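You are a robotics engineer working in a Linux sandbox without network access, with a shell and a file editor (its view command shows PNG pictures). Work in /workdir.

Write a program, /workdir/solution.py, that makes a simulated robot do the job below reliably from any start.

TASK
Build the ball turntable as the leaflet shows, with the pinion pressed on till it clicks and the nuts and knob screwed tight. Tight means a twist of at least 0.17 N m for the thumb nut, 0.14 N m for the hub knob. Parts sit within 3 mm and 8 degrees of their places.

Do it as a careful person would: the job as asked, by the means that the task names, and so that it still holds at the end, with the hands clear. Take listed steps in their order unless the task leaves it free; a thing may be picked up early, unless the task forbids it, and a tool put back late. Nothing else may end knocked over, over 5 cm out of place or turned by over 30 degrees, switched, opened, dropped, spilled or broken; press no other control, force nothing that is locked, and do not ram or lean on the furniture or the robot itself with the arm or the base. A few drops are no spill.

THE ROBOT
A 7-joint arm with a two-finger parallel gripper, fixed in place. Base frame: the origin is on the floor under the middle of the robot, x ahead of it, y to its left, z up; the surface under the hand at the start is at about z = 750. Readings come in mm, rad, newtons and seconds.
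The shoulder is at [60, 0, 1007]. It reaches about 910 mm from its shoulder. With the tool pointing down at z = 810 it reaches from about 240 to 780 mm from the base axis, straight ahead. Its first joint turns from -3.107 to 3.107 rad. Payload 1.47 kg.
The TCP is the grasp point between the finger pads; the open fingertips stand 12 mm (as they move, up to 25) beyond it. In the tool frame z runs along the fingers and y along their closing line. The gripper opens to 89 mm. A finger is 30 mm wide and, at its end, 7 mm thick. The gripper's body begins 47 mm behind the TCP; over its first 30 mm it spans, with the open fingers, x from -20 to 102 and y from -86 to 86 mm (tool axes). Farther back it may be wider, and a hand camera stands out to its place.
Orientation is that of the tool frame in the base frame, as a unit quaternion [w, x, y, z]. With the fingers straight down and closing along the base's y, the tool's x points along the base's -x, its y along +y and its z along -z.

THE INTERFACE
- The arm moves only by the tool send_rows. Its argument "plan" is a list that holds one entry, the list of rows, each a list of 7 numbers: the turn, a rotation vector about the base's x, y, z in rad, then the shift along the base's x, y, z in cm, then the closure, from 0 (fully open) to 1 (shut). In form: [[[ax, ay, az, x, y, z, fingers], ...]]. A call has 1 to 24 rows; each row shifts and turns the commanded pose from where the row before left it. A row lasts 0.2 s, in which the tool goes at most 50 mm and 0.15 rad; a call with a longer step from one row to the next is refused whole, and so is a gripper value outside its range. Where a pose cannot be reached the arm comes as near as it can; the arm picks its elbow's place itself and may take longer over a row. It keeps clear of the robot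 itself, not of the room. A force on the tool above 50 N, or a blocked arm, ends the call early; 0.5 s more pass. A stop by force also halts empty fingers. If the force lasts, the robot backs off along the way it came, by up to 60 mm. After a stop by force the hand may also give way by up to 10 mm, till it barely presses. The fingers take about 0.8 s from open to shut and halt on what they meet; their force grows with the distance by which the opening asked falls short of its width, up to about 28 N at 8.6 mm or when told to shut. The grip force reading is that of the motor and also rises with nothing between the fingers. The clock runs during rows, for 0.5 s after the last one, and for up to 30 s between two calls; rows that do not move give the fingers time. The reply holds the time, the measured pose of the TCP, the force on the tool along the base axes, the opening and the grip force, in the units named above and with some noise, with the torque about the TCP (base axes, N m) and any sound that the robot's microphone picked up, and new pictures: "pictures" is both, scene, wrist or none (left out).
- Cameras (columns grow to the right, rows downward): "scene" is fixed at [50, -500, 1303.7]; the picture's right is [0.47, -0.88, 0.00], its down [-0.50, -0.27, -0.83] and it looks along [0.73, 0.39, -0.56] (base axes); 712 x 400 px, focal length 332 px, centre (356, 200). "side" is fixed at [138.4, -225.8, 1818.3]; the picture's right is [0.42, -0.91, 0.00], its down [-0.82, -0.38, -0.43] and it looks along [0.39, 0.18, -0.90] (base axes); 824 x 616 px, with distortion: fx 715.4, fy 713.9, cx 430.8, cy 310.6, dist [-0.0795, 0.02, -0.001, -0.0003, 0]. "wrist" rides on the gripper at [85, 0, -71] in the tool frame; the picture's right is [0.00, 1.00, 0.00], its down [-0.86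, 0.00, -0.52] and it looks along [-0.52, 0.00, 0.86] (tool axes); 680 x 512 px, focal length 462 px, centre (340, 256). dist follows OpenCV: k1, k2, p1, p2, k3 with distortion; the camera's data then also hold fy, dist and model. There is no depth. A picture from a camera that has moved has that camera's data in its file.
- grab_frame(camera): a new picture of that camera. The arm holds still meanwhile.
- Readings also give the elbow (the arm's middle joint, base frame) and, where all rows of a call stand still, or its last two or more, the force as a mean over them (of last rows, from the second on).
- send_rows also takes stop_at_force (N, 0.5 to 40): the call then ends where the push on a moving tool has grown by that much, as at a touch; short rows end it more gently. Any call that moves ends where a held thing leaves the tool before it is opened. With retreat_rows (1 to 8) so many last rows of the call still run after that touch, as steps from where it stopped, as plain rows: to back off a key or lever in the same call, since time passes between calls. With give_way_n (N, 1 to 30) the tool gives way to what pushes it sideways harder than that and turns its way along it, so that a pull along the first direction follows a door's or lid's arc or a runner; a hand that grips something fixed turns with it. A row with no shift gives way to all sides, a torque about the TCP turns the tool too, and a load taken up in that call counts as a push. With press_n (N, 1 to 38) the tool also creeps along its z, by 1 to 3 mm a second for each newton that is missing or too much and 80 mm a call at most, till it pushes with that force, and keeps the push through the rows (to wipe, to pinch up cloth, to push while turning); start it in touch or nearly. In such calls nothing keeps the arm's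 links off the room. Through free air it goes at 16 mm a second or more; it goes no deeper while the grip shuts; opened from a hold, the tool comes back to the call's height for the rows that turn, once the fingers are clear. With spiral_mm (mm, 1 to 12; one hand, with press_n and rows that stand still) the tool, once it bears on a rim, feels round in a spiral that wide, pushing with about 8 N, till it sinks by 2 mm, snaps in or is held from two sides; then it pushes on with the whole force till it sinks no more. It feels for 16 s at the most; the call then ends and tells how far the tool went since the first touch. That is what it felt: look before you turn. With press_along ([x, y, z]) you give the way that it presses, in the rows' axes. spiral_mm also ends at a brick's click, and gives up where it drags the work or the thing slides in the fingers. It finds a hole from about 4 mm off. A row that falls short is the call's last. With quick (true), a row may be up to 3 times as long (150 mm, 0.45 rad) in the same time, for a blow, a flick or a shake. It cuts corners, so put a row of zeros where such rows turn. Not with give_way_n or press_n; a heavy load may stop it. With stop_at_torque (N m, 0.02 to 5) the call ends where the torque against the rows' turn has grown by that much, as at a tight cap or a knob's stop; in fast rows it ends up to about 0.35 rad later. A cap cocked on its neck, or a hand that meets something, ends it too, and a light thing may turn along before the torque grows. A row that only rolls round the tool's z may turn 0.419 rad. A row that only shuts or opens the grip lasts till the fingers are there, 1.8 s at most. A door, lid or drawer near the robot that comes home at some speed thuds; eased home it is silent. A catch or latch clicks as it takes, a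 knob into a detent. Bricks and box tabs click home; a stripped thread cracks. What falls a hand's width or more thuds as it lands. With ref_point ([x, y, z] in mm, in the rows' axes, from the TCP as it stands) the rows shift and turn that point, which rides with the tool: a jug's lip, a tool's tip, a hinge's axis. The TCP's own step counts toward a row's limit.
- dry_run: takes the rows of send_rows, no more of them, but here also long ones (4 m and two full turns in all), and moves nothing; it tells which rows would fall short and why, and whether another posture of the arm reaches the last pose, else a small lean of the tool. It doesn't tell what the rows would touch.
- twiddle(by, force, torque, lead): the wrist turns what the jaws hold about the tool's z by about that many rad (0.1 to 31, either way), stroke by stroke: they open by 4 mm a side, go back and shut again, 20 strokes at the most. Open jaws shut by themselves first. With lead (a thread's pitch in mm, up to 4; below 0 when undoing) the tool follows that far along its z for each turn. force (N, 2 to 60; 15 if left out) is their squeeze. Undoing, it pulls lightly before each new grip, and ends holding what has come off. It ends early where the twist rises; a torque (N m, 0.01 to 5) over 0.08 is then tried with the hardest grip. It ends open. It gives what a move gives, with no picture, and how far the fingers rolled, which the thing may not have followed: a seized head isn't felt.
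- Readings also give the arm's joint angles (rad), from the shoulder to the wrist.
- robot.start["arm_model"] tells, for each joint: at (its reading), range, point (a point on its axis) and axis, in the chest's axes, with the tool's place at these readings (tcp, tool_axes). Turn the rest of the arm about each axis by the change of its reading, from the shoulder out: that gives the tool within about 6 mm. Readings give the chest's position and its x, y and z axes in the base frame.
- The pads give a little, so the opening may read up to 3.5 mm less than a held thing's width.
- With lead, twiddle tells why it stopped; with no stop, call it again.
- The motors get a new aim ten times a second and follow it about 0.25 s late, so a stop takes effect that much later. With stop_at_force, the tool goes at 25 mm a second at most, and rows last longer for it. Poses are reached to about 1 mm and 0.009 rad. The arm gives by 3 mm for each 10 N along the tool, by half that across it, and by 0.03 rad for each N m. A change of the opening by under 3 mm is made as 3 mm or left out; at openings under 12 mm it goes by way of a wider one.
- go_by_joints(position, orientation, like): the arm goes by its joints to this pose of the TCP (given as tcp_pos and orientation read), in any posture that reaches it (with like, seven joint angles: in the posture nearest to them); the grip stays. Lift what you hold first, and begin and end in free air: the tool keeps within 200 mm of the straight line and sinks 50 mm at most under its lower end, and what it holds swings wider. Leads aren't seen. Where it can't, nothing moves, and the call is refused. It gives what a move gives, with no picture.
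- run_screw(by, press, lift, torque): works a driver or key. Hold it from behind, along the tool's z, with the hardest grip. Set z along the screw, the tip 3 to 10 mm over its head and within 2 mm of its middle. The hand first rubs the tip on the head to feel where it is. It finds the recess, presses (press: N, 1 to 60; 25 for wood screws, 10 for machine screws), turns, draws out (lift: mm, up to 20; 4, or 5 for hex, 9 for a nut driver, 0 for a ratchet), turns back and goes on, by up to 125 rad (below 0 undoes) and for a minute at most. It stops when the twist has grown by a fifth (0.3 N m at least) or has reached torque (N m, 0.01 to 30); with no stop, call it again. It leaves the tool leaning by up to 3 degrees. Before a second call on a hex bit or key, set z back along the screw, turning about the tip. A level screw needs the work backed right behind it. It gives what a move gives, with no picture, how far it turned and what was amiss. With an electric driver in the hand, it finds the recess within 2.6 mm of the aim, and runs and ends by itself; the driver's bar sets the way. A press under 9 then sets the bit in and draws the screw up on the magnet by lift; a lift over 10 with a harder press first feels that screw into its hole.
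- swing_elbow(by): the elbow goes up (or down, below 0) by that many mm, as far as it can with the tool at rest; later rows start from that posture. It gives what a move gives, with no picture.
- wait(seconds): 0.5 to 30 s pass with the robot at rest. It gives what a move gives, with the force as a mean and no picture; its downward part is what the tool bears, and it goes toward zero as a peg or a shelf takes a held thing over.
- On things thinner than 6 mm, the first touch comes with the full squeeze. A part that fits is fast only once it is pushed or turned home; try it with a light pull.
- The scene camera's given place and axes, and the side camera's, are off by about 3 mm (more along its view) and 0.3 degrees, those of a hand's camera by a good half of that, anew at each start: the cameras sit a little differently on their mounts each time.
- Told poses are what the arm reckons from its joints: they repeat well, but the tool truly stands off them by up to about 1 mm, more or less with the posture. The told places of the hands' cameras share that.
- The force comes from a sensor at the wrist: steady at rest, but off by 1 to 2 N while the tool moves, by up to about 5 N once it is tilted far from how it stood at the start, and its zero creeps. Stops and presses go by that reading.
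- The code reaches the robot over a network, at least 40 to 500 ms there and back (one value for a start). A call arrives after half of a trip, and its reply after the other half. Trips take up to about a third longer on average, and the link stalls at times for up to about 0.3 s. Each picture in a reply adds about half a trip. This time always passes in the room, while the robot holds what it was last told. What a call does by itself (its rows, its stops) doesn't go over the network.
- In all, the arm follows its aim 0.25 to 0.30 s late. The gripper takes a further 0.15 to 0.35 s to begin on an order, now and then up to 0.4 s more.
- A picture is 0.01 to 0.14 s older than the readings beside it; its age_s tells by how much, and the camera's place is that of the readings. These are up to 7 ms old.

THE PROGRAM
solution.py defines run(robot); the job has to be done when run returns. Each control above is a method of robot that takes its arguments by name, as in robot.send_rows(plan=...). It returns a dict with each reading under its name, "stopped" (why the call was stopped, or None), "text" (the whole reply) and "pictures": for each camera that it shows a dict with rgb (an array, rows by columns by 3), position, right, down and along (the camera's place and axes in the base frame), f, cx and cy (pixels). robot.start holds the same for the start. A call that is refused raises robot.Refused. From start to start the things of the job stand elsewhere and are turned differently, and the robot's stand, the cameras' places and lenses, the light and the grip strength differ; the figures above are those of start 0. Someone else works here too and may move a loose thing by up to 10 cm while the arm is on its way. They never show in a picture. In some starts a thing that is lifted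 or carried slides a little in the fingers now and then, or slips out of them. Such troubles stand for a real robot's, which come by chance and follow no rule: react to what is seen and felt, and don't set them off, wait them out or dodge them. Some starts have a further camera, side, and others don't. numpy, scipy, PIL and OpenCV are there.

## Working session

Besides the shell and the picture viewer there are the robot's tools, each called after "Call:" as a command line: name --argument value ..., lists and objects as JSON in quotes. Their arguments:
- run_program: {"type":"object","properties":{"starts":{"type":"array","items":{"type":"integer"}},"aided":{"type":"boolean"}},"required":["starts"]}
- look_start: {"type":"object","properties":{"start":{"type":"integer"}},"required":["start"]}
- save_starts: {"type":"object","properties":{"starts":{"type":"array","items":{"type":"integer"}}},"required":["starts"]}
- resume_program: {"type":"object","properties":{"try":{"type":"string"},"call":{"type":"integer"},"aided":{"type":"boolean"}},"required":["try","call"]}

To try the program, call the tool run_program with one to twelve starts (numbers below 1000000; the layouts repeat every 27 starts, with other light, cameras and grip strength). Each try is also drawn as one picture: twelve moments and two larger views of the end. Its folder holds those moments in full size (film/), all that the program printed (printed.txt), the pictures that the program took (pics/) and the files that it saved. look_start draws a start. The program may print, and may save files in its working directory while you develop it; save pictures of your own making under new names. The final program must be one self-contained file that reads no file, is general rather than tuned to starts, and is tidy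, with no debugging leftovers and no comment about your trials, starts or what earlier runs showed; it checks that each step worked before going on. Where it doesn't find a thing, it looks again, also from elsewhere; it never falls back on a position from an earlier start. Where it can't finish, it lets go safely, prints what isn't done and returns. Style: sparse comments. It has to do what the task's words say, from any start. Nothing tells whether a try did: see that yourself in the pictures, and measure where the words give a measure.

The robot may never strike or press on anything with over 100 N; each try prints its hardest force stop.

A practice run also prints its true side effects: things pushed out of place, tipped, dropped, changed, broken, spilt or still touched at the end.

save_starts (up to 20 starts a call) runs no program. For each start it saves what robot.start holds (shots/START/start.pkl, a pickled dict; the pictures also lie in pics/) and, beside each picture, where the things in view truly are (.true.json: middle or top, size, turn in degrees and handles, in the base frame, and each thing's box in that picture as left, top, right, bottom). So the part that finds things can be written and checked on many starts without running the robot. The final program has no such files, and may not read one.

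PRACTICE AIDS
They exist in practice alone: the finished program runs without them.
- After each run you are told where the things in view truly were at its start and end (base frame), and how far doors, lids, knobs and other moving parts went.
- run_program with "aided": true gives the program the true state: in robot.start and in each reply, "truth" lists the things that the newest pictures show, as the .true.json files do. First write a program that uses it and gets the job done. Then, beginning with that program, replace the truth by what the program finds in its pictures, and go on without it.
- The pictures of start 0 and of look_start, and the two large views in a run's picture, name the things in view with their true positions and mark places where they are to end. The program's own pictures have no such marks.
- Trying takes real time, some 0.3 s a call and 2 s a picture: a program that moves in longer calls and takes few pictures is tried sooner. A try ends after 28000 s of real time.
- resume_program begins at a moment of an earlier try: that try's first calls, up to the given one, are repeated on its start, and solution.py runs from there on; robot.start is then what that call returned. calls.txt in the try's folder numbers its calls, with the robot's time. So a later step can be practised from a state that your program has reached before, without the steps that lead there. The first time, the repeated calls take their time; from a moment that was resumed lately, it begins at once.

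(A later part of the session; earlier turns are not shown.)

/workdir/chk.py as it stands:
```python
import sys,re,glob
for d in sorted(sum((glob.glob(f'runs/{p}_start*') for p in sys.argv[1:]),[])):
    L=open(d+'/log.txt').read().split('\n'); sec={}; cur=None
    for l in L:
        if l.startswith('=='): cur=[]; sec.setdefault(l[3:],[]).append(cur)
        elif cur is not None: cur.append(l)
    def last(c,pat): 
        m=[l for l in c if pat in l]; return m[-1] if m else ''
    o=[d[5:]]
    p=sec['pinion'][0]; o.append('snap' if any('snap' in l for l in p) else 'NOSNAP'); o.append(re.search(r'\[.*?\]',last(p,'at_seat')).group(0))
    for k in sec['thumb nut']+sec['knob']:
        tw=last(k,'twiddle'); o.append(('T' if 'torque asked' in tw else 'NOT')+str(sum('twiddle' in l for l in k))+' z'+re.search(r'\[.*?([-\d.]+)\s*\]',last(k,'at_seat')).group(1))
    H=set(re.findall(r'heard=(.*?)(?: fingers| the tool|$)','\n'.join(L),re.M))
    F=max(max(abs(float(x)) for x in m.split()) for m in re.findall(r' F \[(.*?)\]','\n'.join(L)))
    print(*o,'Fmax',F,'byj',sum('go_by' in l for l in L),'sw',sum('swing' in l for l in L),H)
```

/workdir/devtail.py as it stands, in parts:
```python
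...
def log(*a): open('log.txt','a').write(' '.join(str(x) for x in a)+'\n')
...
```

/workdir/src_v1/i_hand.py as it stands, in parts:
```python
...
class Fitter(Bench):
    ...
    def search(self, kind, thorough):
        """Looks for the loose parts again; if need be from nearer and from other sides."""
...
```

Call:
run_program --starts '[154,155,156,157,158,160,161,163,164,165,166,167]'

```text
start 154: the program ran to its end; ended at 1291 s after 365 calls; force stops 0; side effects: none; picture: runs/032_start154/film.png
truly, at the start (base frame, mm): pancake stepper middle [518.0, 422.0, 774.0], turned 146.0 degrees; double gear middle [623.0, 402.0, 765.0], turned -109.0 degrees; ball bearing middle [568.0, 315.0, 767.0], turned -90.0 degrees; big gear middle [658.0, 258.0, 774.0], turned -90.0 degrees; spacer tube middle [685.0, 380.0, 779.0], turned -90.0 degrees; spacer tube middle [685.0, 334.0, 779.0], turned -90.0 degrees; bridge plate middle [538.0, 255.0, 767.0], turned 0.0 degrees; round platter middle [640.0, -112.0, 766.0], turned -90.0 degrees; ball stand middle [722.0, -261.0, 769.0], turned 142.0 degrees; practice ball middle [479.0, 31.0, 776.0], turned 157.0 degrees; ball stand middle [627.0, -232.0, 771.0], turned -90.0 degrees; practice ball middle [414.0, -206.0, 770.0], turned -93.0 degrees; ball stand middle [559.0, -232.0, 771.0], turned -90.0 degrees; practice ball middle [492.0, -212.0, 777.0], turned -90.0 degrees; thumb nut middle [682.0, 130.0, 762.0], turned -90.0 degrees; thumb nut middle [682.0, 75.0, 762.0], turned -90.0 degrees
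truly, at the end (base frame, mm): pancake stepper middle [580.0, 124.0, 786.0], turned -90.0 degrees; double gear middle [581.0, 87.0, 804.0], turned -173.0 degrees; ball bearing middle [580.0, 40.0, 799.0], turned -105.0 degrees; big gear middle [580.0, 40.0, 821.0], turned -120.0 degrees; spacer tube middle [622.0, 87.0, 791.0], turned -115.0 degrees; spacer tube middle [538.0, 87.0, 791.0], turned -135.0 degrees; bridge plate middle [581.0, 86.0, 816.0], turned 0.0 degrees; round platter middle [580.0, 40.0, 850.0], turned 31.0 degrees; ball stand middle [559.0, 0.0, 861.0], turned -111.0 degrees; practice ball middle [556.0, 81.0, 894.0], turned 69.0 degrees; ball stand middle [556.0, 81.0, 861.0], turned -29.0 degrees; practice ball middle [559.0, 0.0, 894.0], turned -94.0 degrees; ball stand middle [627.0, 41.0, 861.0], turned -45.0 degrees; practice ball middle [627.0, 41.0, 894.0], turned -89.0 degrees; thumb nut middle [622.0, 87.0, 825.0], turned -37.0 degrees; thumb nut middle [538.0, 87.0, 825.0], turned -50.0 degrees
The turntable is built.

start 155: the program ran to its end; ended at 1430 s after 401 calls; force stops 0; side effects: none; picture: runs/032_start155/film.png
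truly, at the start (base frame, mm): pancake stepper middle [561.0, 303.0, 771.0], turned 0.0 degrees; double gear middle [667.0, 242.0, 765.0], turned -114.0 degrees; ball bearing middle [618.0, 165.0, 767.0], turned -90.0 degrees; big gear middle [708.0, 108.0, 774.0], turned -90.0 degrees; spacer tube middle [735.0, 230.0, 779.0], turned -90.0 degrees; spacer tube middle [735.0, 184.0, 779.0], turned -90.0 degrees; bridge plate middle [588.0, 105.0, 767.0], turned 0.0 degrees; round platter middle [661.0, -275.0, 766.0], turned 83.0 degrees; ball stand middle [769.0, -380.0, 771.0], turned 100.0 degrees; practice ball middle [518.0, -198.0, 776.0], turned 34.0 degrees; ball stand middle [677.0, -382.0, 771.0], turned -90.0 degrees; practice ball middle [409.0, -326.0, 770.0], turned 179.0 degrees; ball stand middle [609.0, -382.0, 771.0], turned -90.0 degrees; practice ball middle [538.0, -326.0, 776.0], turned 52.0 degrees; thumb nut middle [729.0, -2.0, 762.0], turned -21.0 degrees; thumb nut middle [732.0, -75.0, 762.0], turned -90.0 degrees
truly, at the end (base frame, mm): pancake stepper middle [631.0, -25.0, 786.0], turned -90.0 degrees; double gear middle [631.0, -64.0, 804.0], turned 173.0 degrees; ball bearing middle [631.0, -110.0, 799.0], turned -104.0 degrees; big gear middle [631.0, -110.0, 821.0], turned -127.0 degrees; spacer tube middle [673.0, -64.0, 791.0], turned -69.0 degrees; spacer tube middle [589.0, -63.0, 791.0], turned -158.0 degrees; bridge plate middle [630.0, -64.0, 816.0], turned 0.0 degrees; round platter middle [631.0, -110.0, 850.0], turned -89.0 degrees; ball stand middle [609.0, -150.0, 861.0], turned -170.0 degrees; practice ball middle [607.0, -71.0, 894.0], turned -115.0 degrees; ball stand middle [607.0, -71.0, 861.0], turned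 -121.0 degrees; practice ball middle [609.0, -150.0, 894.0], turned -150.0 degrees; ball stand middle [677.0, -109.0, 861.0], turned -78.0 degrees; practice ball middle [677.0, -109.0, 894.0], turned 52.0 degrees; thumb nut middle [588.0, -64.0, 825.0], turned -29.0 degrees; thumb nut middle [672.0, -64.0, 825.0], turned 86.0 degrees
thumb nut: it slipped out of the fingers
ball stand: it slipped out of the fingers
The turntable is built.

start 156: the program ran to its end; ended at 1358 s after 376 calls; force stops 0; side effects: none; picture: runs/032_start156/film.png
truly, at the start (base frame, mm): pancake stepper middle [492.0, 331.0, 772.0], turned -45.0 degrees; double gear middle [635.0, 396.0, 765.0], turned -62.0 degrees; ball bearing middle [618.0, 315.0, 767.0], turned -90.0 degrees; big gear middle [705.0, 240.0, 774.0], turned 9.0 degrees; spacer tube middle [735.0, 380.0, 779.0], turned -90.0 degrees; spacer tube middle [533.0, 153.0, 779.0], turned -31.0 degrees; bridge plate middle [588.0, 255.0, 767.0], turned 0.0 degrees; round platter middle [690.0, -112.0, 766.0], turned -90.0 degrees; ball stand middle [779.0, -254.0, 769.0], turned -8.0 degrees; practice ball middle [517.0, -47.0, 776.0], turned 64.0 degrees; ball stand middle [677.0, -232.0, 771.0], turned -90.0 degrees; practice ball middle [435.0, -142.0, 770.0], turned -24.0 degrees; ball stand middle [573.0, -213.0, 771.0], turned 21.0 degrees; practice ball middle [441.0, -281.0, 770.0], turned -115.0 degrees; thumb nut middle [732.0, 114.0, 762.0], turned -65.0 degrees; thumb nut middle [739.0, 57.0, 762.0], turned -85.0 degrees
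truly, at the end (base frame, mm): pancake stepper middle [630.0, 125.0, 786.0], turned -90.0 degrees; double gear middle [630.0, 87.0, 804.0], turned -98.0 degrees; ball bearing middle [630.0, 40.0, 799.0], turned -104.0 degrees; big gear middle [630.0, 40.0, 821.0], turned -22.0 degrees; spacer tube middle [672.0, 87.0, 791.0], turned 45.0 degrees; spacer tube middle [588.0, 87.0, 791.0], turned -91.0 degrees; bridge plate middle [630.0, 87.0, 816.0], turned 0.0 degrees; round platter middle [630.0, 41.0, 850.0], turned 31.0 degrees; ball stand middle [608.0, 1.0, 861.0], turned 69.0 degrees; practice ball middle [677.0, 41.0, 894.0], turned -116.0 degrees; ball stand middle [677.0, 41.0, 861.0], turned -45.0 degrees; practice ball middle [606.0, 81.0, 894.0], turned 35.0 degrees; ball stand middle [606.0, 81.0, 861.0], turned 82.0 degrees; practice ball middle [608.0, 1.0, 894.0], turned -71.0 degrees; thumb nut middle [588.0, 87.0, 825.0], turned 20.0 degrees; thumb nut middle [672.0, 87.0, 825.0], turned -51.0 degrees
motor: it isn't where it was seen
The turntable is built.

start 157: the program ran to its end; ended at 1297 s after 365 calls; force stops 0; side effects: none; picture: runs/032_start157/film.png
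truly, at the start (base frame, mm): pancake stepper middle [497.0, 323.0, 774.0], turned 177.0 degrees; double gear middle [631.0, 278.0, 765.0], turned -58.0 degrees; ball bearing middle [568.0, 215.0, 767.0], turned -90.0 degrees; big gear middle [658.0, 158.0, 774.0], turned -90.0 degrees; spacer tube middle [685.0, 280.0, 779.0], turned -90.0 degrees; spacer tube middle [685.0, 234.0, 779.0], turned -90.0 degrees; bridge plate middle [538.0, 155.0, 767.0], turned 0.0 degrees; round platter middle [640.0, -212.0, 766.0], turned -90.0 degrees; ball stand middle [700.0, -383.0, 769.0], turned 157.0 degrees; practice ball middle [487.0, -118.0, 776.0], turned 172.0 degrees; ball stand middle [627.0, -332.0, 771.0], turned -90.0 degrees; practice ball middle [465.0, -230.0, 776.0], turned -11.0 degrees; ball stand middle [528.0, -220.0, 771.0], turned -177.0 degrees; practice ball middle [510.0, -334.0, 776.0], turned -17.0 degrees; thumb nut middle [682.0, 30.0, 762.0], turned -90.0 degrees; thumb nut middle [682.0, -25.0, 762.0], turned -90.0 degrees
truly, at the end (base frame, mm): pancake stepper middle [581.0, 25.0, 786.0], turned -90.0 degrees; double gear middle [580.0, -13.0, 804.0], turned -142.0 degrees; ball bearing middle [580.0, -60.0, 799.0], turned -105.0 degrees; big gear middle [580.0, -60.0, 821.0], turned -120.0 degrees; spacer tube middle [622.0, -13.0, 791.0], turned -25.0 degrees; spacer tube middle [538.0, -13.0, 791.0], turned -156.0 degrees; bridge plate middle [581.0, -14.0, 816.0], turned 0.0 degrees; round platter middle [580.0, -60.0, 850.0], turned 31.0 degrees; ball stand middle [558.0, -100.0, 861.0], turned -83.0 degrees; practice ball middle [626.0, -59.0, 894.0], turned 8.0 degrees; ball stand middle [557.0, -20.0, 861.0], turned -29.0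 degrees; practice ball middle [558.0, -100.0, 894.0], turned -10.0 degrees; ball stand middle [626.0, -59.0, 861.0], turned -162.0 degrees; practice ball middle [557.0, -20.0, 894.0], turned 44.0 degrees; thumb nut middle [538.0, -13.0, 825.0], turned 174.0 degrees; thumb nut middle [622.0, -13.0, 825.0], turned 85.0 degrees
The turntable is built.

start 158: the program ran to its end; ended at 1258 s after 362 calls; force stops 0; side effects: none; picture: runs/032_start158/film.png
truly, at the start (base frame, mm): pancake stepper middle [384.0, 241.0, 768.0], turned -123.0 degrees; double gear middle [603.0, 412.0, 765.0], turned -72.0 degrees; ball bearing middle [568.0, 315.0, 767.0], turned -90.0 degrees; big gear middle [658.0, 258.0, 774.0], turned -90.0 degrees; spacer tube middle [677.0, 372.0, 779.0], turned -72.0 degrees; spacer tube middle [685.0, 334.0, 779.0], turned -90.0 degrees; bridge plate middle [538.0, 255.0, 767.0], turned 0.0 degrees; round platter middle [640.0, -112.0, 766.0], turned -90.0 degrees; ball stand middle [719.0, -249.0, 771.0], turned 4.0 degrees; practice ball middle [515.0, -83.0, 776.0], turned 69.0 degrees; ball stand middle [627.0, -232.0, 771.0], turned -90.0 degrees; practice ball middle [433.0, -286.0, 770.0], turned 4.0 degrees; ball stand middle [559.0, -232.0, 771.0], turned -90.0 degrees; practice ball middle [405.0, -154.0, 770.0], turned -25.0 degrees; thumb nut middle [687.0, 183.0, 762.0], turned 29.0 degrees; thumb nut middle [682.0, 75.0, 762.0], turned -90.0 degrees
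truly, at the end (base frame, mm): pancake stepper middle [580.0, 125.0, 786.0], turned -90.0 degrees; double gear middle [580.0, 87.0, 804.0], turned -108.0 degrees; ball bearing middle [580.0, 41.0, 799.0], turned -119.0 degrees; big gear middle [580.0, 40.0, 821.0], turned -112.0 degrees; spacer tube middle [622.0, 87.0, 791.0], turned -71.0 degrees; spacer tube middle [538.0, 87.0, 791.0], turned -159.0 degrees; bridge plate middle [580.0, 87.0, 816.0], turned 0.0 degrees; round platter middle [580.0, 40.0, 850.0], turned 32.0 degrees; ball stand middle [556.0, 80.0, 861.0], turned 125.0 degrees; practice ball middle [627.0, 42.0, 894.0], turned -155.0 degrees; ball stand middle [559.0, 0.0, 861.0], turned -88.0 degrees; practice ball middle [556.0, 80.0, 894.0], turned 21.0 degrees; ball stand middle [627.0, 42.0, 861.0], turned -74.0 degrees; practice ball middle [559.0, 0.0, 894.0], turned -23.0 degrees; thumb nut middle [622.0, 87.0, 825.0], turned 69.0 degrees; thumb nut middle [538.0, 87.0, 825.0], turned -66.0 degrees
The turntable is built.

start 160: the program ran to its end; ended at 1347 s after 378 calls; force stops 0; side effects: none; picture: runs/032_start160/film.png
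truly, at the start (base frame, mm): pancake stepper middle [341.0, 107.0, 768.0], turned -72.0 degrees; double gear middle [553.0, 233.0, 765.0], turned -148.0 degrees; ball bearing middle [568.0, 165.0, 767.0], turned -90.0 degrees; big gear middle [658.0, 108.0, 774.0], turned -90.0 degrees; spacer tube middle [685.0, 230.0, 779.0], turned -90.0 degrees; spacer tube middle [685.0, 184.0, 779.0], turned -90.0 degrees; bridge plate middle [538.0, 105.0, 767.0], turned 0.0 degrees; round platter middle [640.0, -262.0, 766.0], turned -90.0 degrees; ball stand middle [705.0, -368.0, 771.0], turned -39.0 degrees; practice ball middle [464.0, -29.0, 776.0], turned -18.0 degrees; ball stand middle [523.0, -256.0, 771.0], turned 83.0 degrees; practice ball middle [346.0, -319.0, 770.0], turned -42.0 degrees; ball stand middle [559.0, -382.0, 771.0], turned -90.0 degrees; practice ball middle [394.0, -400.0, 770.0], turned 54.0 degrees; thumb nut middle [682.0, -20.0, 762.0], turned -90.0 degrees; thumb nut middle [682.0, -75.0, 762.0], turned -90.0 degrees
truly, at the end (base frame, mm): pancake stepper middle [581.0, -25.0, 786.0], turned -90.0 degrees; double gear middle [580.0, -64.0, 804.0], turned -161.0 degrees; ball bearing middle [580.0, -110.0, 799.0], turned -105.0 degrees; big gear middle [580.0, -110.0, 821.0], turned -120.0 degrees; spacer tube middle [538.0, -64.0, 791.0], turned -25.0 degrees; spacer tube middle [622.0, -64.0, 791.0], turned -19.0 degrees; bridge plate middle [580.0, -63.0, 816.0], turned 0.0 degrees; round platter middle [580.0, -110.0, 850.0], turned 30.0 degrees; ball stand middle [558.0, -69.0, 861.0], turned -39.0 degrees; practice ball middle [626.0, -110.0, 894.0], turned -110.0 degrees; ball stand middle [626.0, -110.0, 861.0], turned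 -157.0 degrees; practice ball middle [557.0, -149.0, 894.0], turned -12.0 degrees; ball stand middle [557.0, -149.0, 861.0], turned 60.0 degrees; practice ball middle [558.0, -69.0, 894.0], turned 115.0 degrees; thumb nut middle [538.0, -64.0, 825.0], turned -37.0 degrees; thumb nut middle [622.0, -64.0, 825.0], turned -66.0 degrees
spacer tube: it slipped out of the fingers
The turntable is built.

start 161: the program ran to its end; ended at 1344 s after 377 calls; force stops 0; side effects: none; picture: runs/032_start161/film.png
truly, at the start (base frame, mm): pancake stepper middle [470.0, 407.0, 774.0], turned -116.0 degrees; double gear middle [566.0, 414.0, 765.0], turned 165.0 degrees; ball bearing middle [568.0, 315.0, 767.0], turned -90.0 degrees; big gear middle [658.0, 258.0, 774.0], turned -90.0 degrees; spacer tube middle [685.0, 380.0, 779.0], turned -90.0 degrees; spacer tube middle [685.0, 334.0, 779.0], turned -90.0 degrees; bridge plate middle [538.0, 255.0, 767.0], turned 0.0 degrees; round platter middle [640.0, -112.0, 766.0], turned -90.0 degrees; ball stand middle [708.0, -275.0, 769.0], turned -133.0 degrees; practice ball middle [480.0, 28.0, 776.0], turned -42.0 degrees; ball stand middle [620.0, -253.0, 771.0], turned 118.0 degrees; practice ball middle [325.0, -122.0, 770.0], turned 9.0 degrees; ball stand middle [528.0, -187.0, 771.0], turned -170.0 degrees; practice ball middle [465.0, -248.0, 776.0], turned -37.0 degrees; thumb nut middle [684.0, 187.0, 762.0], turned 69.0 degrees; thumb nut middle [682.0, 75.0, 762.0], turned -90.0 degrees
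truly, at the end (base frame, mm): pancake stepper middle [580.0, 125.0, 786.0], turned -90.0 degrees; double gear middle [580.0, 87.0, 804.0], turned 142.0 degrees; ball bearing middle [580.0, 40.0, 799.0], turned -121.0 degrees; big gear middle [580.0, 40.0, 821.0], turned -120.0 degrees; spacer tube middle [622.0, 87.0, 791.0], turned -114.0 degrees; spacer tube middle [538.0, 87.0, 791.0], turned -135.0 degrees; bridge plate middle [580.0, 87.0, 816.0], turned 0.0 degrees; round platter middle [580.0, 40.0, 850.0], turned 31.0 degrees; ball stand middle [558.0, 0.0, 861.0], turned -180.0 degrees; practice ball middle [627.0, 41.0, 894.0], turned -132.0 degrees; ball stand middle [556.0, 80.0, 861.0], turned 166.0 degrees; practice ball middle [558.0, 0.0, 894.0], turned 9.0 degrees; ball stand middle [627.0, 41.0, 861.0], turned -170.0 degrees; practice ball middle [556.0, 80.0, 894.0], turned -18.0 degrees; thumb nut middle [622.0, 87.0, 825.0], turned 107.0 degrees; thumb nut middle [538.0, 87.0, 825.0], turned -48.0 degrees
big gear: it isn't where it was seen
The turntable is built.

start 163: the program ran to its end; ended at 1353 s after 386 calls; force stops 0; side effects: none; picture: runs/032_start163/film.png
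truly, at the start (base frame, mm): pancake stepper middle [443.0, 189.0, 772.0], turned 13.0 degrees; double gear middle [639.0, 204.0, 765.0], turned -89.0 degrees; ball bearing middle [568.0, 115.0, 767.0], turned -90.0 degrees; big gear middle [658.0, 58.0, 774.0], turned -90.0 degrees; spacer tube middle [685.0, 180.0, 779.0], turned -90.0 degrees; spacer tube middle [685.0, 134.0, 779.0], turned -90.0 degrees; bridge plate middle [538.0, 55.0, 767.0], turned 0.0 degrees; round platter middle [640.0, -312.0, 766.0], turned -90.0 degrees; ball stand middle [704.0, -468.0, 771.0], turned 73.0 degrees; practice ball middle [470.0, -293.0, 776.0], turned 56.0 degrees; ball stand middle [627.0, -432.0, 771.0], turned -90.0 degrees; practice ball middle [415.0, -423.0, 770.0], turned -165.0 degrees; ball stand middle [559.0, -432.0, 771.0], turned -90.0 degrees; practice ball middle [487.0, -438.0, 776.0], turned -15.0 degrees; thumb nut middle [682.0, -70.0, 762.0], turned -90.0 degrees; thumb nut middle [682.0, -125.0, 762.0], turned -90.0 degrees
truly, at the end (base frame, mm): pancake stepper middle [580.0, -75.0, 786.0], turned -90.0 degrees; double gear middle [580.0, -114.0, 804.0], turned -30.0 degrees; big gear middle [580.0, -160.0, 821.0], turned -113.0 degrees; spacer tube middle [622.0, -114.0, 791.0], turned -23.0 degrees; spacer tube middle [538.0, -114.0, 791.0], turned -161.0 degrees; round platter middle [580.0, -160.0, 850.0], turned 31.0 degrees; ball stand middle [558.0, -200.0, 861.0], turned 179.0 degrees; practice ball middle [627.0, -160.0, 894.0], turned 113.0 degrees; ball stand middle [557.0, -120.0, 861.0], turned -133.0 degrees; practice ball middle [558.0, -200.0, 894.0], turned -135.0 degrees; ball stand middle [627.0, -160.0, 861.0],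 turned 30.0 degrees; practice ball middle [557.0, -120.0, 894.0], turned 61.0 degrees; thumb nut middle [538.0, -113.0, 825.0], turned 176.0 degrees; thumb nut middle [622.0, -113.0, 825.0], turned 110.0 degrees; brass pinion middle [580.0, -79.0, 800.0], turned -128.0 degrees; hub knob middle [580.0, -160.0, 869.0], turned -63.0 degrees
thumb nut: it isn't where it was seen
The turntable is built.

start 164: the program ran to its end; ended at 1290 s after 374 calls; force stops 0; side effects: none; picture: runs/032_start164/film.png
truly, at the start (base frame, mm): pancake stepper middle [484.0, 338.0, 773.0], turned -148.0 degrees; double gear middle [602.0, 275.0, 765.0], turned -90.0 degrees; ball bearing middle [568.0, 215.0, 767.0], turned -90.0 degrees; big gear middle [658.0, 138.0, 774.0], turned -22.0 degrees; spacer tube middle [685.0, 280.0, 779.0], turned -90.0 degrees; spacer tube middle [677.0, 244.0, 779.0], turned -141.0 degrees; bridge plate middle [538.0, 155.0, 767.0], turned 0.0 degrees; round platter middle [675.0, -226.0, 766.0], turned -93.0 degrees; ball stand middle [737.0, -378.0, 768.0], turned 17.0 degrees; practice ball middle [492.0, -170.0, 777.0], turned -90.0 degrees; ball stand middle [627.0, -332.0, 771.0], turned -90.0 degrees; practice ball middle [377.0, -366.0, 770.0], turned -92.0 degrees; ball stand middle [559.0, -332.0, 771.0], turned -90.0 degrees; practice ball middle [345.0, -275.0, 770.0], turned -104.0 degrees; thumb nut middle [682.0, 30.0, 762.0], turned -90.0 degrees; thumb nut middle [682.0, -25.0, 762.0], turned -90.0 degrees
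truly, at the end (base frame, mm): pancake stepper middle [581.0, 25.0, 786.0], turned -90.0 degrees; double gear middle [581.0, -13.0, 804.0], turned -135.0 degrees; ball bearing middle [581.0, -60.0, 799.0], turned -105.0 degrees; big gear middle [580.0, -59.0, 821.0], turned -45.0 degrees; spacer tube middle [623.0, -13.0, 791.0], turned 41.0 degrees; spacer tube middle [538.0, -13.0, 791.0], turned 158.0 degrees; bridge plate middle [580.0, -13.0, 816.0], turned 0.0 degrees; round platter middle [580.0, -60.0, 850.0], turned 31.0 degrees; ball stand middle [626.0, -59.0, 861.0], turned 163.0 degrees; practice ball middle [557.0, -19.0, 894.0], turned 150.0 degrees; ball stand middle [558.0, -99.0, 861.0], turned -89.0 degrees; practice ball middle [626.0, -59.0, 894.0], turned -62.0 degrees; ball stand middle [557.0, -19.0, 861.0], turned 91.0 degrees; practice ball middle [558.0, -99.0, 894.0], turned -73.0 degrees; thumb nut middle [538.0, -13.0, 825.0], turned -20.0 degrees; thumb nut middle [622.0, -13.0, 825.0], turned -66.0 degrees
The turntable is built.

start 165: the program ran to its end; ended at 1318 s after 356 calls; force stops 0; side effects: none; picture: runs/032_start165/film.png
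truly, at the start (base frame, mm): pancake stepper middle [466.0, 514.0, 774.0], turned -167.0 degrees; double gear middle [612.0, 507.0, 765.0], turned -139.0 degrees; ball bearing middle [568.0, 415.0, 767.0], turned -90.0 degrees; big gear middle [658.0, 358.0, 774.0], turned -90.0 degrees; spacer tube middle [518.0, 294.0, 779.0], turned 76.0 degrees; spacer tube middle [487.0, 313.0, 779.0], turned -131.0 degrees; bridge plate middle [538.0, 355.0, 767.0], turned 0.0 degrees; round platter middle [640.0, -12.0, 766.0], turned -90.0 degrees; ball stand middle [741.0, -117.0, 768.0], turned 25.0 degrees; practice ball middle [492.0, 30.0, 777.0], turned -90.0 degrees; ball stand middle [530.0, -69.0, 771.0], turned -91.0 degrees; practice ball middle [361.0, -53.0, 770.0], turned 36.0 degrees; ball stand middle [559.0, -132.0, 771.0], turned -90.0 degrees; practice ball middle [395.0, -158.0, 770.0], turned 133.0 degrees; thumb nut middle [689.0, 252.0, 762.0], turned -10.0 degrees; thumb nut middle [682.0, 175.0, 762.0], turned -90.0 degrees
truly, at the end (base frame, mm): pancake stepper middle [581.0, 225.0, 786.0], turned -90.0 degrees; double gear middle [580.0, 187.0, 804.0], turned -116.0 degrees; ball bearing middle [580.0, 140.0, 799.0], turned -120.0 degrees; big gear middle [580.0, 140.0, 821.0], turned -120.0 degrees; spacer tube middle [538.0, 187.0, 791.0], turned -67.0 degrees; spacer tube middle [622.0, 186.0, 791.0], turned -111.0 degrees; bridge plate middle [580.0, 187.0, 816.0], turned 0.0 degrees; round platter middle [580.0, 140.0, 850.0], turned 31.0 degrees; ball stand middle [558.0, 100.0, 861.0], turned -119.0 degrees; practice ball middle [627.0, 141.0, 894.0], turned 90.0 degrees; ball stand middle [627.0, 141.0, 861.0], turned 0.0 degrees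; practice ball middle [556.0, 181.0, 894.0], turned 67.0 degrees; ball stand middle [556.0, 181.0, 861.0], turned -59.0 degrees; practice ball middle [558.0, 100.0, 894.0], turned 134.0 degrees; thumb nut middle [622.0, 187.0, 825.0], turned 32.0 degrees; thumb nut middle [538.0, 187.0, 825.0], turned -66.0 degrees
The turntable is built.

start 166: the program ran to its end; ended at 1261 s after 369 calls; force stops 0; side effects: none; picture: runs/032_start166/film.png
truly, at the start (base frame, mm): pancake stepper middle [500.0, 332.0, 773.0], turned 67.0 degrees; double gear middle [596.0, 402.0, 765.0], turned 149.0 degrees; ball bearing middle [618.0, 315.0, 767.0], turned -90.0 degrees; big gear middle [718.0, 233.0, 774.0], turned -75.0 degrees; spacer tube middle [735.0, 380.0, 779.0], turned -90.0 degrees; spacer tube middle [735.0, 334.0, 779.0], turned -90.0 degrees; bridge plate middle [588.0, 255.0, 767.0], turned 0.0 degrees; round platter middle [674.0, -108.0, 766.0], turned -104.0 degrees; ball stand middle [745.0, -232.0, 771.0], turned -90.0 degrees; practice ball middle [516.0, -32.0, 776.0], turned 42.0 degrees; ball stand middle [677.0, -232.0, 771.0], turned -90.0 degrees; practice ball middle [447.0, -119.0, 770.0], turned -73.0 degrees; ball stand middle [609.0, -232.0, 771.0], turned -90.0 degrees; practice ball middle [539.0, -261.0, 776.0], turned -105.0 degrees; thumb nut middle [732.0, 130.0, 762.0], turned -90.0 degrees; thumb nut middle [732.0, 75.0, 762.0], turned -90.0 degrees
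truly, at the end (base frame, mm): pancake stepper middle [630.0, 125.0, 786.0], turned -90.0 degrees; double gear middle [630.0, 87.0, 804.0], turned 116.0 degrees; ball bearing middle [630.0, 40.0, 799.0], turned -120.0 degrees; big gear middle [630.0, 40.0, 821.0], turned -98.0 degrees; spacer tube middle [672.0, 87.0, 791.0], turned -137.0 degrees; spacer tube middle [588.0, 86.0, 791.0], turned -118.0 degrees; bridge plate middle [630.0, 87.0, 816.0], turned 0.0 degrees; round platter middle [630.0, 40.0, 850.0], turned 32.0 degrees; ball stand middle [606.0, 80.0, 861.0], turned -15.0 degrees; practice ball middle [676.0, 42.0, 894.0], turned -137.0 degrees; ball stand middle [676.0, 42.0, 861.0], turned -43.0 degrees; practice ball middle [608.0, 0.0, 894.0], turned -73.0 degrees; ball stand middle [608.0, 0.0, 861.0], turned -73.0 degrees; practice ball middle [606.0, 80.0, 894.0], turned -74.0 degrees; thumb nut middle [588.0, 87.0, 825.0], turned -37.0 degrees; thumb nut middle [672.0, 87.0, 825.0], turned -67.0 degrees
big gear: it isn't where it was seen
The turntable is built.

start 167: the program ran to its end; ended at 1233 s after 368 calls; force stops 0; side effects: none; picture: runs/032_start167/film.png
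truly, at the start (base frame, mm): pancake stepper middle [516.0, 356.0, 768.0], turned 150.0 degrees; double gear middle [612.0, 305.0, 765.0], turned 7.0 degrees; ball bearing middle [568.0, 215.0, 767.0], turned -90.0 degrees; big gear middle [667.0, 142.0, 774.0], turned 61.0 degrees; spacer tube middle [685.0, 280.0, 779.0], turned -90.0 degrees; spacer tube middle [685.0, 234.0, 779.0], turned -90.0 degrees; bridge plate middle [538.0, 155.0, 767.0], turned 0.0 degrees; round platter middle [640.0, -212.0, 766.0], turned -90.0 degrees; ball stand middle [695.0, -332.0, 771.0], turned -90.0 degrees; practice ball middle [463.0, 27.0, 776.0], turned -152.0 degrees; ball stand middle [627.0, -332.0, 771.0], turned -90.0 degrees; practice ball middle [397.0, -294.0, 770.0], turned 139.0 degrees; ball stand middle [570.0, -347.0, 771.0], turned -31.0 degrees; practice ball middle [470.0, -386.0, 770.0], turned -138.0 degrees; thumb nut middle [688.0, 20.0, 762.0], turned 44.0 degrees; thumb nut middle [682.0, -25.0, 762.0], turned -90.0 degrees
truly, at the end (base frame, mm): pancake stepper middle [581.0, 24.0, 786.0], turned -90.0 degrees; double gear middle [581.0, -14.0, 804.0], turned -41.0 degrees; ball bearing middle [581.0, -60.0, 799.0], turned -116.0 degrees; big gear middle [580.0, -60.0, 821.0], turned 42.0 degrees; spacer tube middle [622.0, -13.0, 791.0], turned -19.0 degrees; spacer tube middle [539.0, -13.0, 791.0], turned -158.0 degrees; bridge plate middle [581.0, -13.0, 816.0], turned 0.0 degrees; round platter middle [581.0, -60.0, 850.0], turned 31.0 degrees; ball stand middle [557.0, -21.0, 861.0], turned -149.0 degrees; practice ball middle [627.0, -59.0, 894.0], turned 118.0 degrees; ball stand middle [627.0, -59.0, 861.0], turned 106.0 degrees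; practice ball middle [559.0, -100.0, 894.0], turned 168.0 degrees; ball stand middle [559.0, -100.0, 861.0], turned 135.0 degrees; practice ball middle [557.0, -21.0, 894.0], turned -137.0 degrees; thumb nut middle [622.0, -14.0, 825.0], turned 114.0 degrees; thumb nut middle [538.0, -14.0, 825.0], turned -67.0 degrees
The turntable is built.
```

```bash
cd /workdir; python3 chk.py 032 | cut -c1-150; cat x_drop.py; cat > v.py <<'EOF'
import glob,re
for d in sorted(glob.glob('runs/02[2-9]_start*')+glob.glob('runs/03*_start*')):
    try: L=open(d+'/log.txt').read().split('\n')
    except: continue
    cur=None
    for i,l in enumerate(L):
        if l.startswith('=='): cur=l[3:]
        if 'slipped' in l:
            a=[x for x in L[i-3:i] if 'left the tool' in x]
            lift=[x for x in L[:i] if 'stop_at=15' in x][-1]
            t=lambda x:int(re.search(r't=(\d+)',x).group(1)); pos=lambda x:re.search(r'\[.*?\]',x).group(0)
            m=[x for x in L[i:] if ' meas ' in x][:1]
            done=[x for x in L[i:] if x.startswith('DONE')][:1]
            if a: print(d[5:],cur,'dt',t(a[0])-t(lift),pos(lift),'->',pos(a[0]),'|',re.sub(r' t\[.*tilt',' tilt',m[0])[9:60] if m else '', 'ok' if done and cur in done[0] else 'FAIL')
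EOF
python3 v.py
```

```text
032_start154 snap [-0.9 -0.9 -0.2] T3 z0. T3 z-0.7 T3 z0.7 Fmax 23.2 byj 3 sw 0 {'snap'}
032_start155 snap [0.2 0.3 0.1] T3 z-0.5 T3 z-0.7 T3 z0.6 Fmax 22.5 byj 3 sw 0 {'snap'}
032_start156 snap [ 0.1  0.2 -0.3] T3 z-1.2 T3 z-1.2 T3 z0.5 Fmax 20.9 byj 3 sw 0 {'snap'}
032_start157 snap [ 0.6 -0.6 -0.3] T3 z-0.5 T3 z-0.8 T3 z0.7 Fmax 23.6 byj 2 sw 0 {'snap'}
032_start158 snap [-0.1  0.   0.4] T3 z-0.1 T3 z-0.4 T3 z0.3 Fmax 21.7 byj 4 sw 0 {'snap'}
032_start160 snap [-0.   0.3 -0.2] T3 z-0.7 T3 z-0.6 T3 z1. Fmax 22.3 byj 2 sw 0 {'snap', 'thud'}
032_start161 snap [ 0.1  0.4 -0.2] T3 z0.2 T3 z-0.1 T3 z0.7 Fmax 22.3 byj 3 sw 0 {'snap'}
032_start163 snap [-0.2  0.6 -0.1] T3 z-0.1 T3 z-0.5 T3 z0.1 Fmax 21.7 byj 2 sw 0 {'snap'}
032_start164 snap [ 0.7  0.3 -0.3] T3 z-0.6 T3 z-1.1 T3 z0.4 Fmax 24.0 byj 1 sw 0 {'snap'}
032_start165 snap [-0.2  0.1  0. ] T4 z0.6 T3 z-0. T3 z0.4 Fmax 21.3 byj 1 sw 0 {'snap'}
032_start166 snap [ 0.1  0.  -0.2] T3 z0.6 T3 z0.2 T3 z0.6 Fmax 21.1 byj 3 sw 0 {'snap'}
032_start167 snap [-0.6 -1.2 -0.1] T3 z0.1 T3 z-0.1 T3 z-0. Fmax 22.3 byj 2 sw 0 {'snap'}

def drop_test(f,thing,h,rng):
    seat=next(s for s in f.seats if s.kind is thing.kind)
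    stop=f.spare_seat(thing)
    try:
        f.pick(thing,stop)
        spots=[f.base.pose((rng.uniform(-220,110),rng.uniform(-330,300),0)) for _ in range(60)]
        spot=max(spots,key=lambda p:min(norm((f.cloud(p,without=thing)-p)[:,:2]).min(initial=200),70)-0.05*norm((p-thing.pose.p)[:2]))
        spot[2]=MAT+h
        d=about_z(rng.uniform(0,7))[0]
        goal=Pose(spot-25*d-f.arm.aim.R@f.hold.p,f.arm.aim.R)
        f.go(within_reach(goal))
        f.arm.open_to(thing.kind.width+25); f.held=None; f.things.remove(thing)
        f.arm.move(Pose(f.arm.aim.p+60*d,f.arm.aim.R),step=15,rest=3)
        spot[2]=MAT
        f.arm.move(raised(f.arm.aim,60))
        v=f.go(f.overlook(spot,f.arm.aim,0.5,300),OPEN)
        ign=[f.base.pose(x) for x in (LEAFLET,BIN,WALL)]
        c=[t for t in candidates(thing.kind,[v],f.floor,f.things,ign,tipped=True) if not any(overlap(t,o) for o in f.things[1:])]
        n=f.arm.robot.n
        if c:
            t=c[0]; f.things.append(t); t.placed=True
            for v in f.views_of(t.middle): pass
            log('DROP',thing.kind.name,h,n,f.arm.robot.n,'at',spot[:2],'found',t.middle,f'tilt {t.pose.tilt:.2f} m {t.merit:.2f}')
        else: log('DROP',thing.kind.name,h,n,'at',spot[:2],'not found')
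    except Trouble as e:
        log('FAILED',thing.kind.name,e); f.free_hand()
def _run(robot):
    f=Fitter(robot); f.complete(f.seats[0]); rng=np.random.default_rng(int(abs(f.things[3].pose.p[0])*1000))
    ts=[t for k in (NUT,KNOB,PINION,STAND,BEARING,DOUBLE_GEAR,TUBE,BALL) for t in f.loose(k)]
    for i,t in enumerate(ts[:-1]):
        if t in f.things: drop_test(f,t,rng.choice([50,120]),rng)
    log('SURVEY',robot.n); f.things=f.things[:1]; f.list_parts(f.survey())
022_start5 thumb nut dt 1484 [ 328.6 -297.4  794.1] -> [377.3 146.2 819. ] | thumb nut [422.8  45.2 763.6] tilt 3.14 m 0.68 0.68 FAIL
024_start101 pinion dt 169 [465.8 148.5 788.1] -> [516.2  97.1 858.9] | pinion [485.5 120.9 748.8] tilt 0.00 m 0.75 0.75 0. ok
024_start101 thumb nut dt 714 [732.5 -73.7 800. ] -> [672.3 -63.1 863.4] | thumb nut [659.3 553.5 764. ] tilt 1.69 m 0.26 0.04 FAIL
024_start103 platter dt 742 [ 639.6 -210.8  802.1] -> [ 639.9 -210.6  893.5] | platter [ 640.6 -211.   755.1] tilt 0.00 m 0.54 ok
024_start110 bearing dt 50 [568.2 213.9 801.8] -> [570.6 148.6 919.7] | bearing [568.1 185.3 755.5] tilt 0.00 m 0.80 ok
024_start110 ball stand dt 1180 [ 558.7 -332.2  806.1] -> [ 558.  -261.1  945.5] | ball stand [ 557.8 -294.8  755.6] tilt 0.00 m 0.67  ok
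024_start111 double gear dt 122 [607.8 502.6 805.3] -> [607.9 502.5 820.1] | double gear [612.1 507.4 756.4] tilt 0.00 m 0.56 ok
024_start111 thumb nut dt 512 [680.7 175.8 800.1] -> [539.3 189.3 865.2] | thumb nut [689.3 252.1 757.5] tilt 0.00 m 0.75 0.75 ok
024_start111 thumb nut dt 960 [396.1 331.  794.4] -> [395.7 331.1 867.5] | thumb nut [440.5 366.6 764.2] tilt 3.14 m 0.71 0.71 ok
026_start101 thumb nut dt 796 [453.8 214.8 788.2] -> [455.7 211.6 878.6] | thumb nut [412.9 215.9 763.1] tilt 3.10 m 0.68 0.61 ok
026_start101 ball stand dt 1537 [ 608.6 -381.5  805.9] -> [ 608.2 -381.9  896.1] | ball stand [ 611.1 -381.4  755.8] tilt 0.00 m 0.67  ok
026_start101 ball stand dt 1601 [ 611.  -380.8  806.7] -> [ 609.6 -257.   946. ] | ball stand [ 612.6 -292.2  755.6] tilt 0.00 m 0.67  ok
027_start114 platter dt 805 [ 638.9 -261.1  802.1] -> [ 639.7 -261.2  818.1] | platter [ 640.  -263.   755.7] tilt 0.00 m 0.56 ok
027_start116 motor dt 135 [376.8 523.7 796.6] -> [377.2 523.7 811.4] | motor [373.4 531.5 749.3] tilt 0.00 m 0.65 ok
027_start119 thumb nut dt 0 [681.8  74.9 794.6] -> [681.8  74.9 794.6] | thumb nut [681.5  74.9 757.6] tilt 0.00 m 0.77 0.77 ok
028_start127 thumb nut dt 575 [682.7  75.1 795.1] -> [672.2  76.  877.4] | thumb nut [668.3  60.9 757.9] tilt 0.00 m 0.78 0.78 ok
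028_start128 ball stand dt 1230 [ 608.7 -382.4  805.4] -> [ 608.8 -343.   943.7] | ball stand [ 610.2 -382.9  756.1] tilt 0.00 m 0.66  ok
028_start128 ball stand dt 1307 [ 609.8 -382.3  805.3] -> [ 609.4 -364.2  944.4] | ball stand [ 769.1 -379.7  754.7] tilt 0.00 m 0.67  ok
028_start129 thumb nut dt 700 [732.3 114.8 793.7] -> [726.  112.3 877.4] | thumb nut [738.4 114.6 756. ] tilt 0.00 m 0.79 0.79 ok
028_start130 bearing dt 49 [567.3 216.2 799.4] -> [580.1 -58.  913.5] | bearing [539.5 -90.7 767.3] tilt 0.00 m 0.81 FAIL
028_start133 platter dt 796 [ 640.  -262.1  802.4] -> [ 640.2 -262.6  808.2] | platter [ 639.2 -261.9  755.1] tilt 0.00 m 0.54 ok
028_start133 ball stand dt 1108 [ 558.7 -382.4  804.6] -> [ 559.5 -366.2  927.4] | ball stand [ 705.  -368.1  755.8] tilt 0.00 m 0.68  ok
028_start133 ball stand dt 1203 [ 558.6 -382.5  805.8] -> [ 611.2 -177.5  930.5] | ball stand [ 600.6 -219.8  755.7] tilt 0.01 m 0.68  ok
028_start134 spacer tube dt 732 [679.1 327.  824.3] -> [656.6 247.7 905.5] | spacer tube [665.5 298.9 753.1] tilt 0.00 m 0.77 0. ok
030_start130 thumb nut dt 635 [681.3  31.1 794.6] -> [680.   29.6 879. ] | thumb nut [684.5  29.9 757.5] tilt 0.00 m 0.79 0.79 ok
030_start136 bearing dt 51 [568.  115.1 799. ] -> [568.4 106.5 915.8] | bearing [568.3 114.4 763.3] tilt 0.00 m 0.81 ok
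030_start137 spacer tube dt 256 [675.  238.  824.2] -> [586.7  83.  906.2] | spacer tube [613.  124.3 755.6] tilt 0.00 m 0.77 0. ok
030_start140 motor dt 103 [512.  356.5 795.6] -> [512.4 356.8 811.3] | motor [509.8 362.3 750.1] tilt 0.00 m 0.59 ok
030_start152 ball stand dt 1125 [ 749.8 -245.4  803.4] -> [ 690.5 -114.6  943.7] | ball stand [ 704.6 -156.   755.5] tilt 0.00 m 0.67  ok
032_start155 thumb nut dt 423 [730.2  -3.3 796.4] -> [669.7 -29.2 879.3] | thumb nut [714.3 -11.1 758. ] tilt 0.00 m 0.77 0.77 ok
032_start155 ball stand dt 1105 [ 609.5 -382.   806.6] -> [ 609.6 -382.8  923.3] | ball stand [ 609.7 -382.1  757. ] tilt 0.00 m 0.65  ok
032_start160 spacer tube dt 280 [683.7 224.1 824.3] -> [649.  158.8 907.1] | spacer tube [674.3 203.8 756.1] tilt 0.00 m 0.79 0. ok
```

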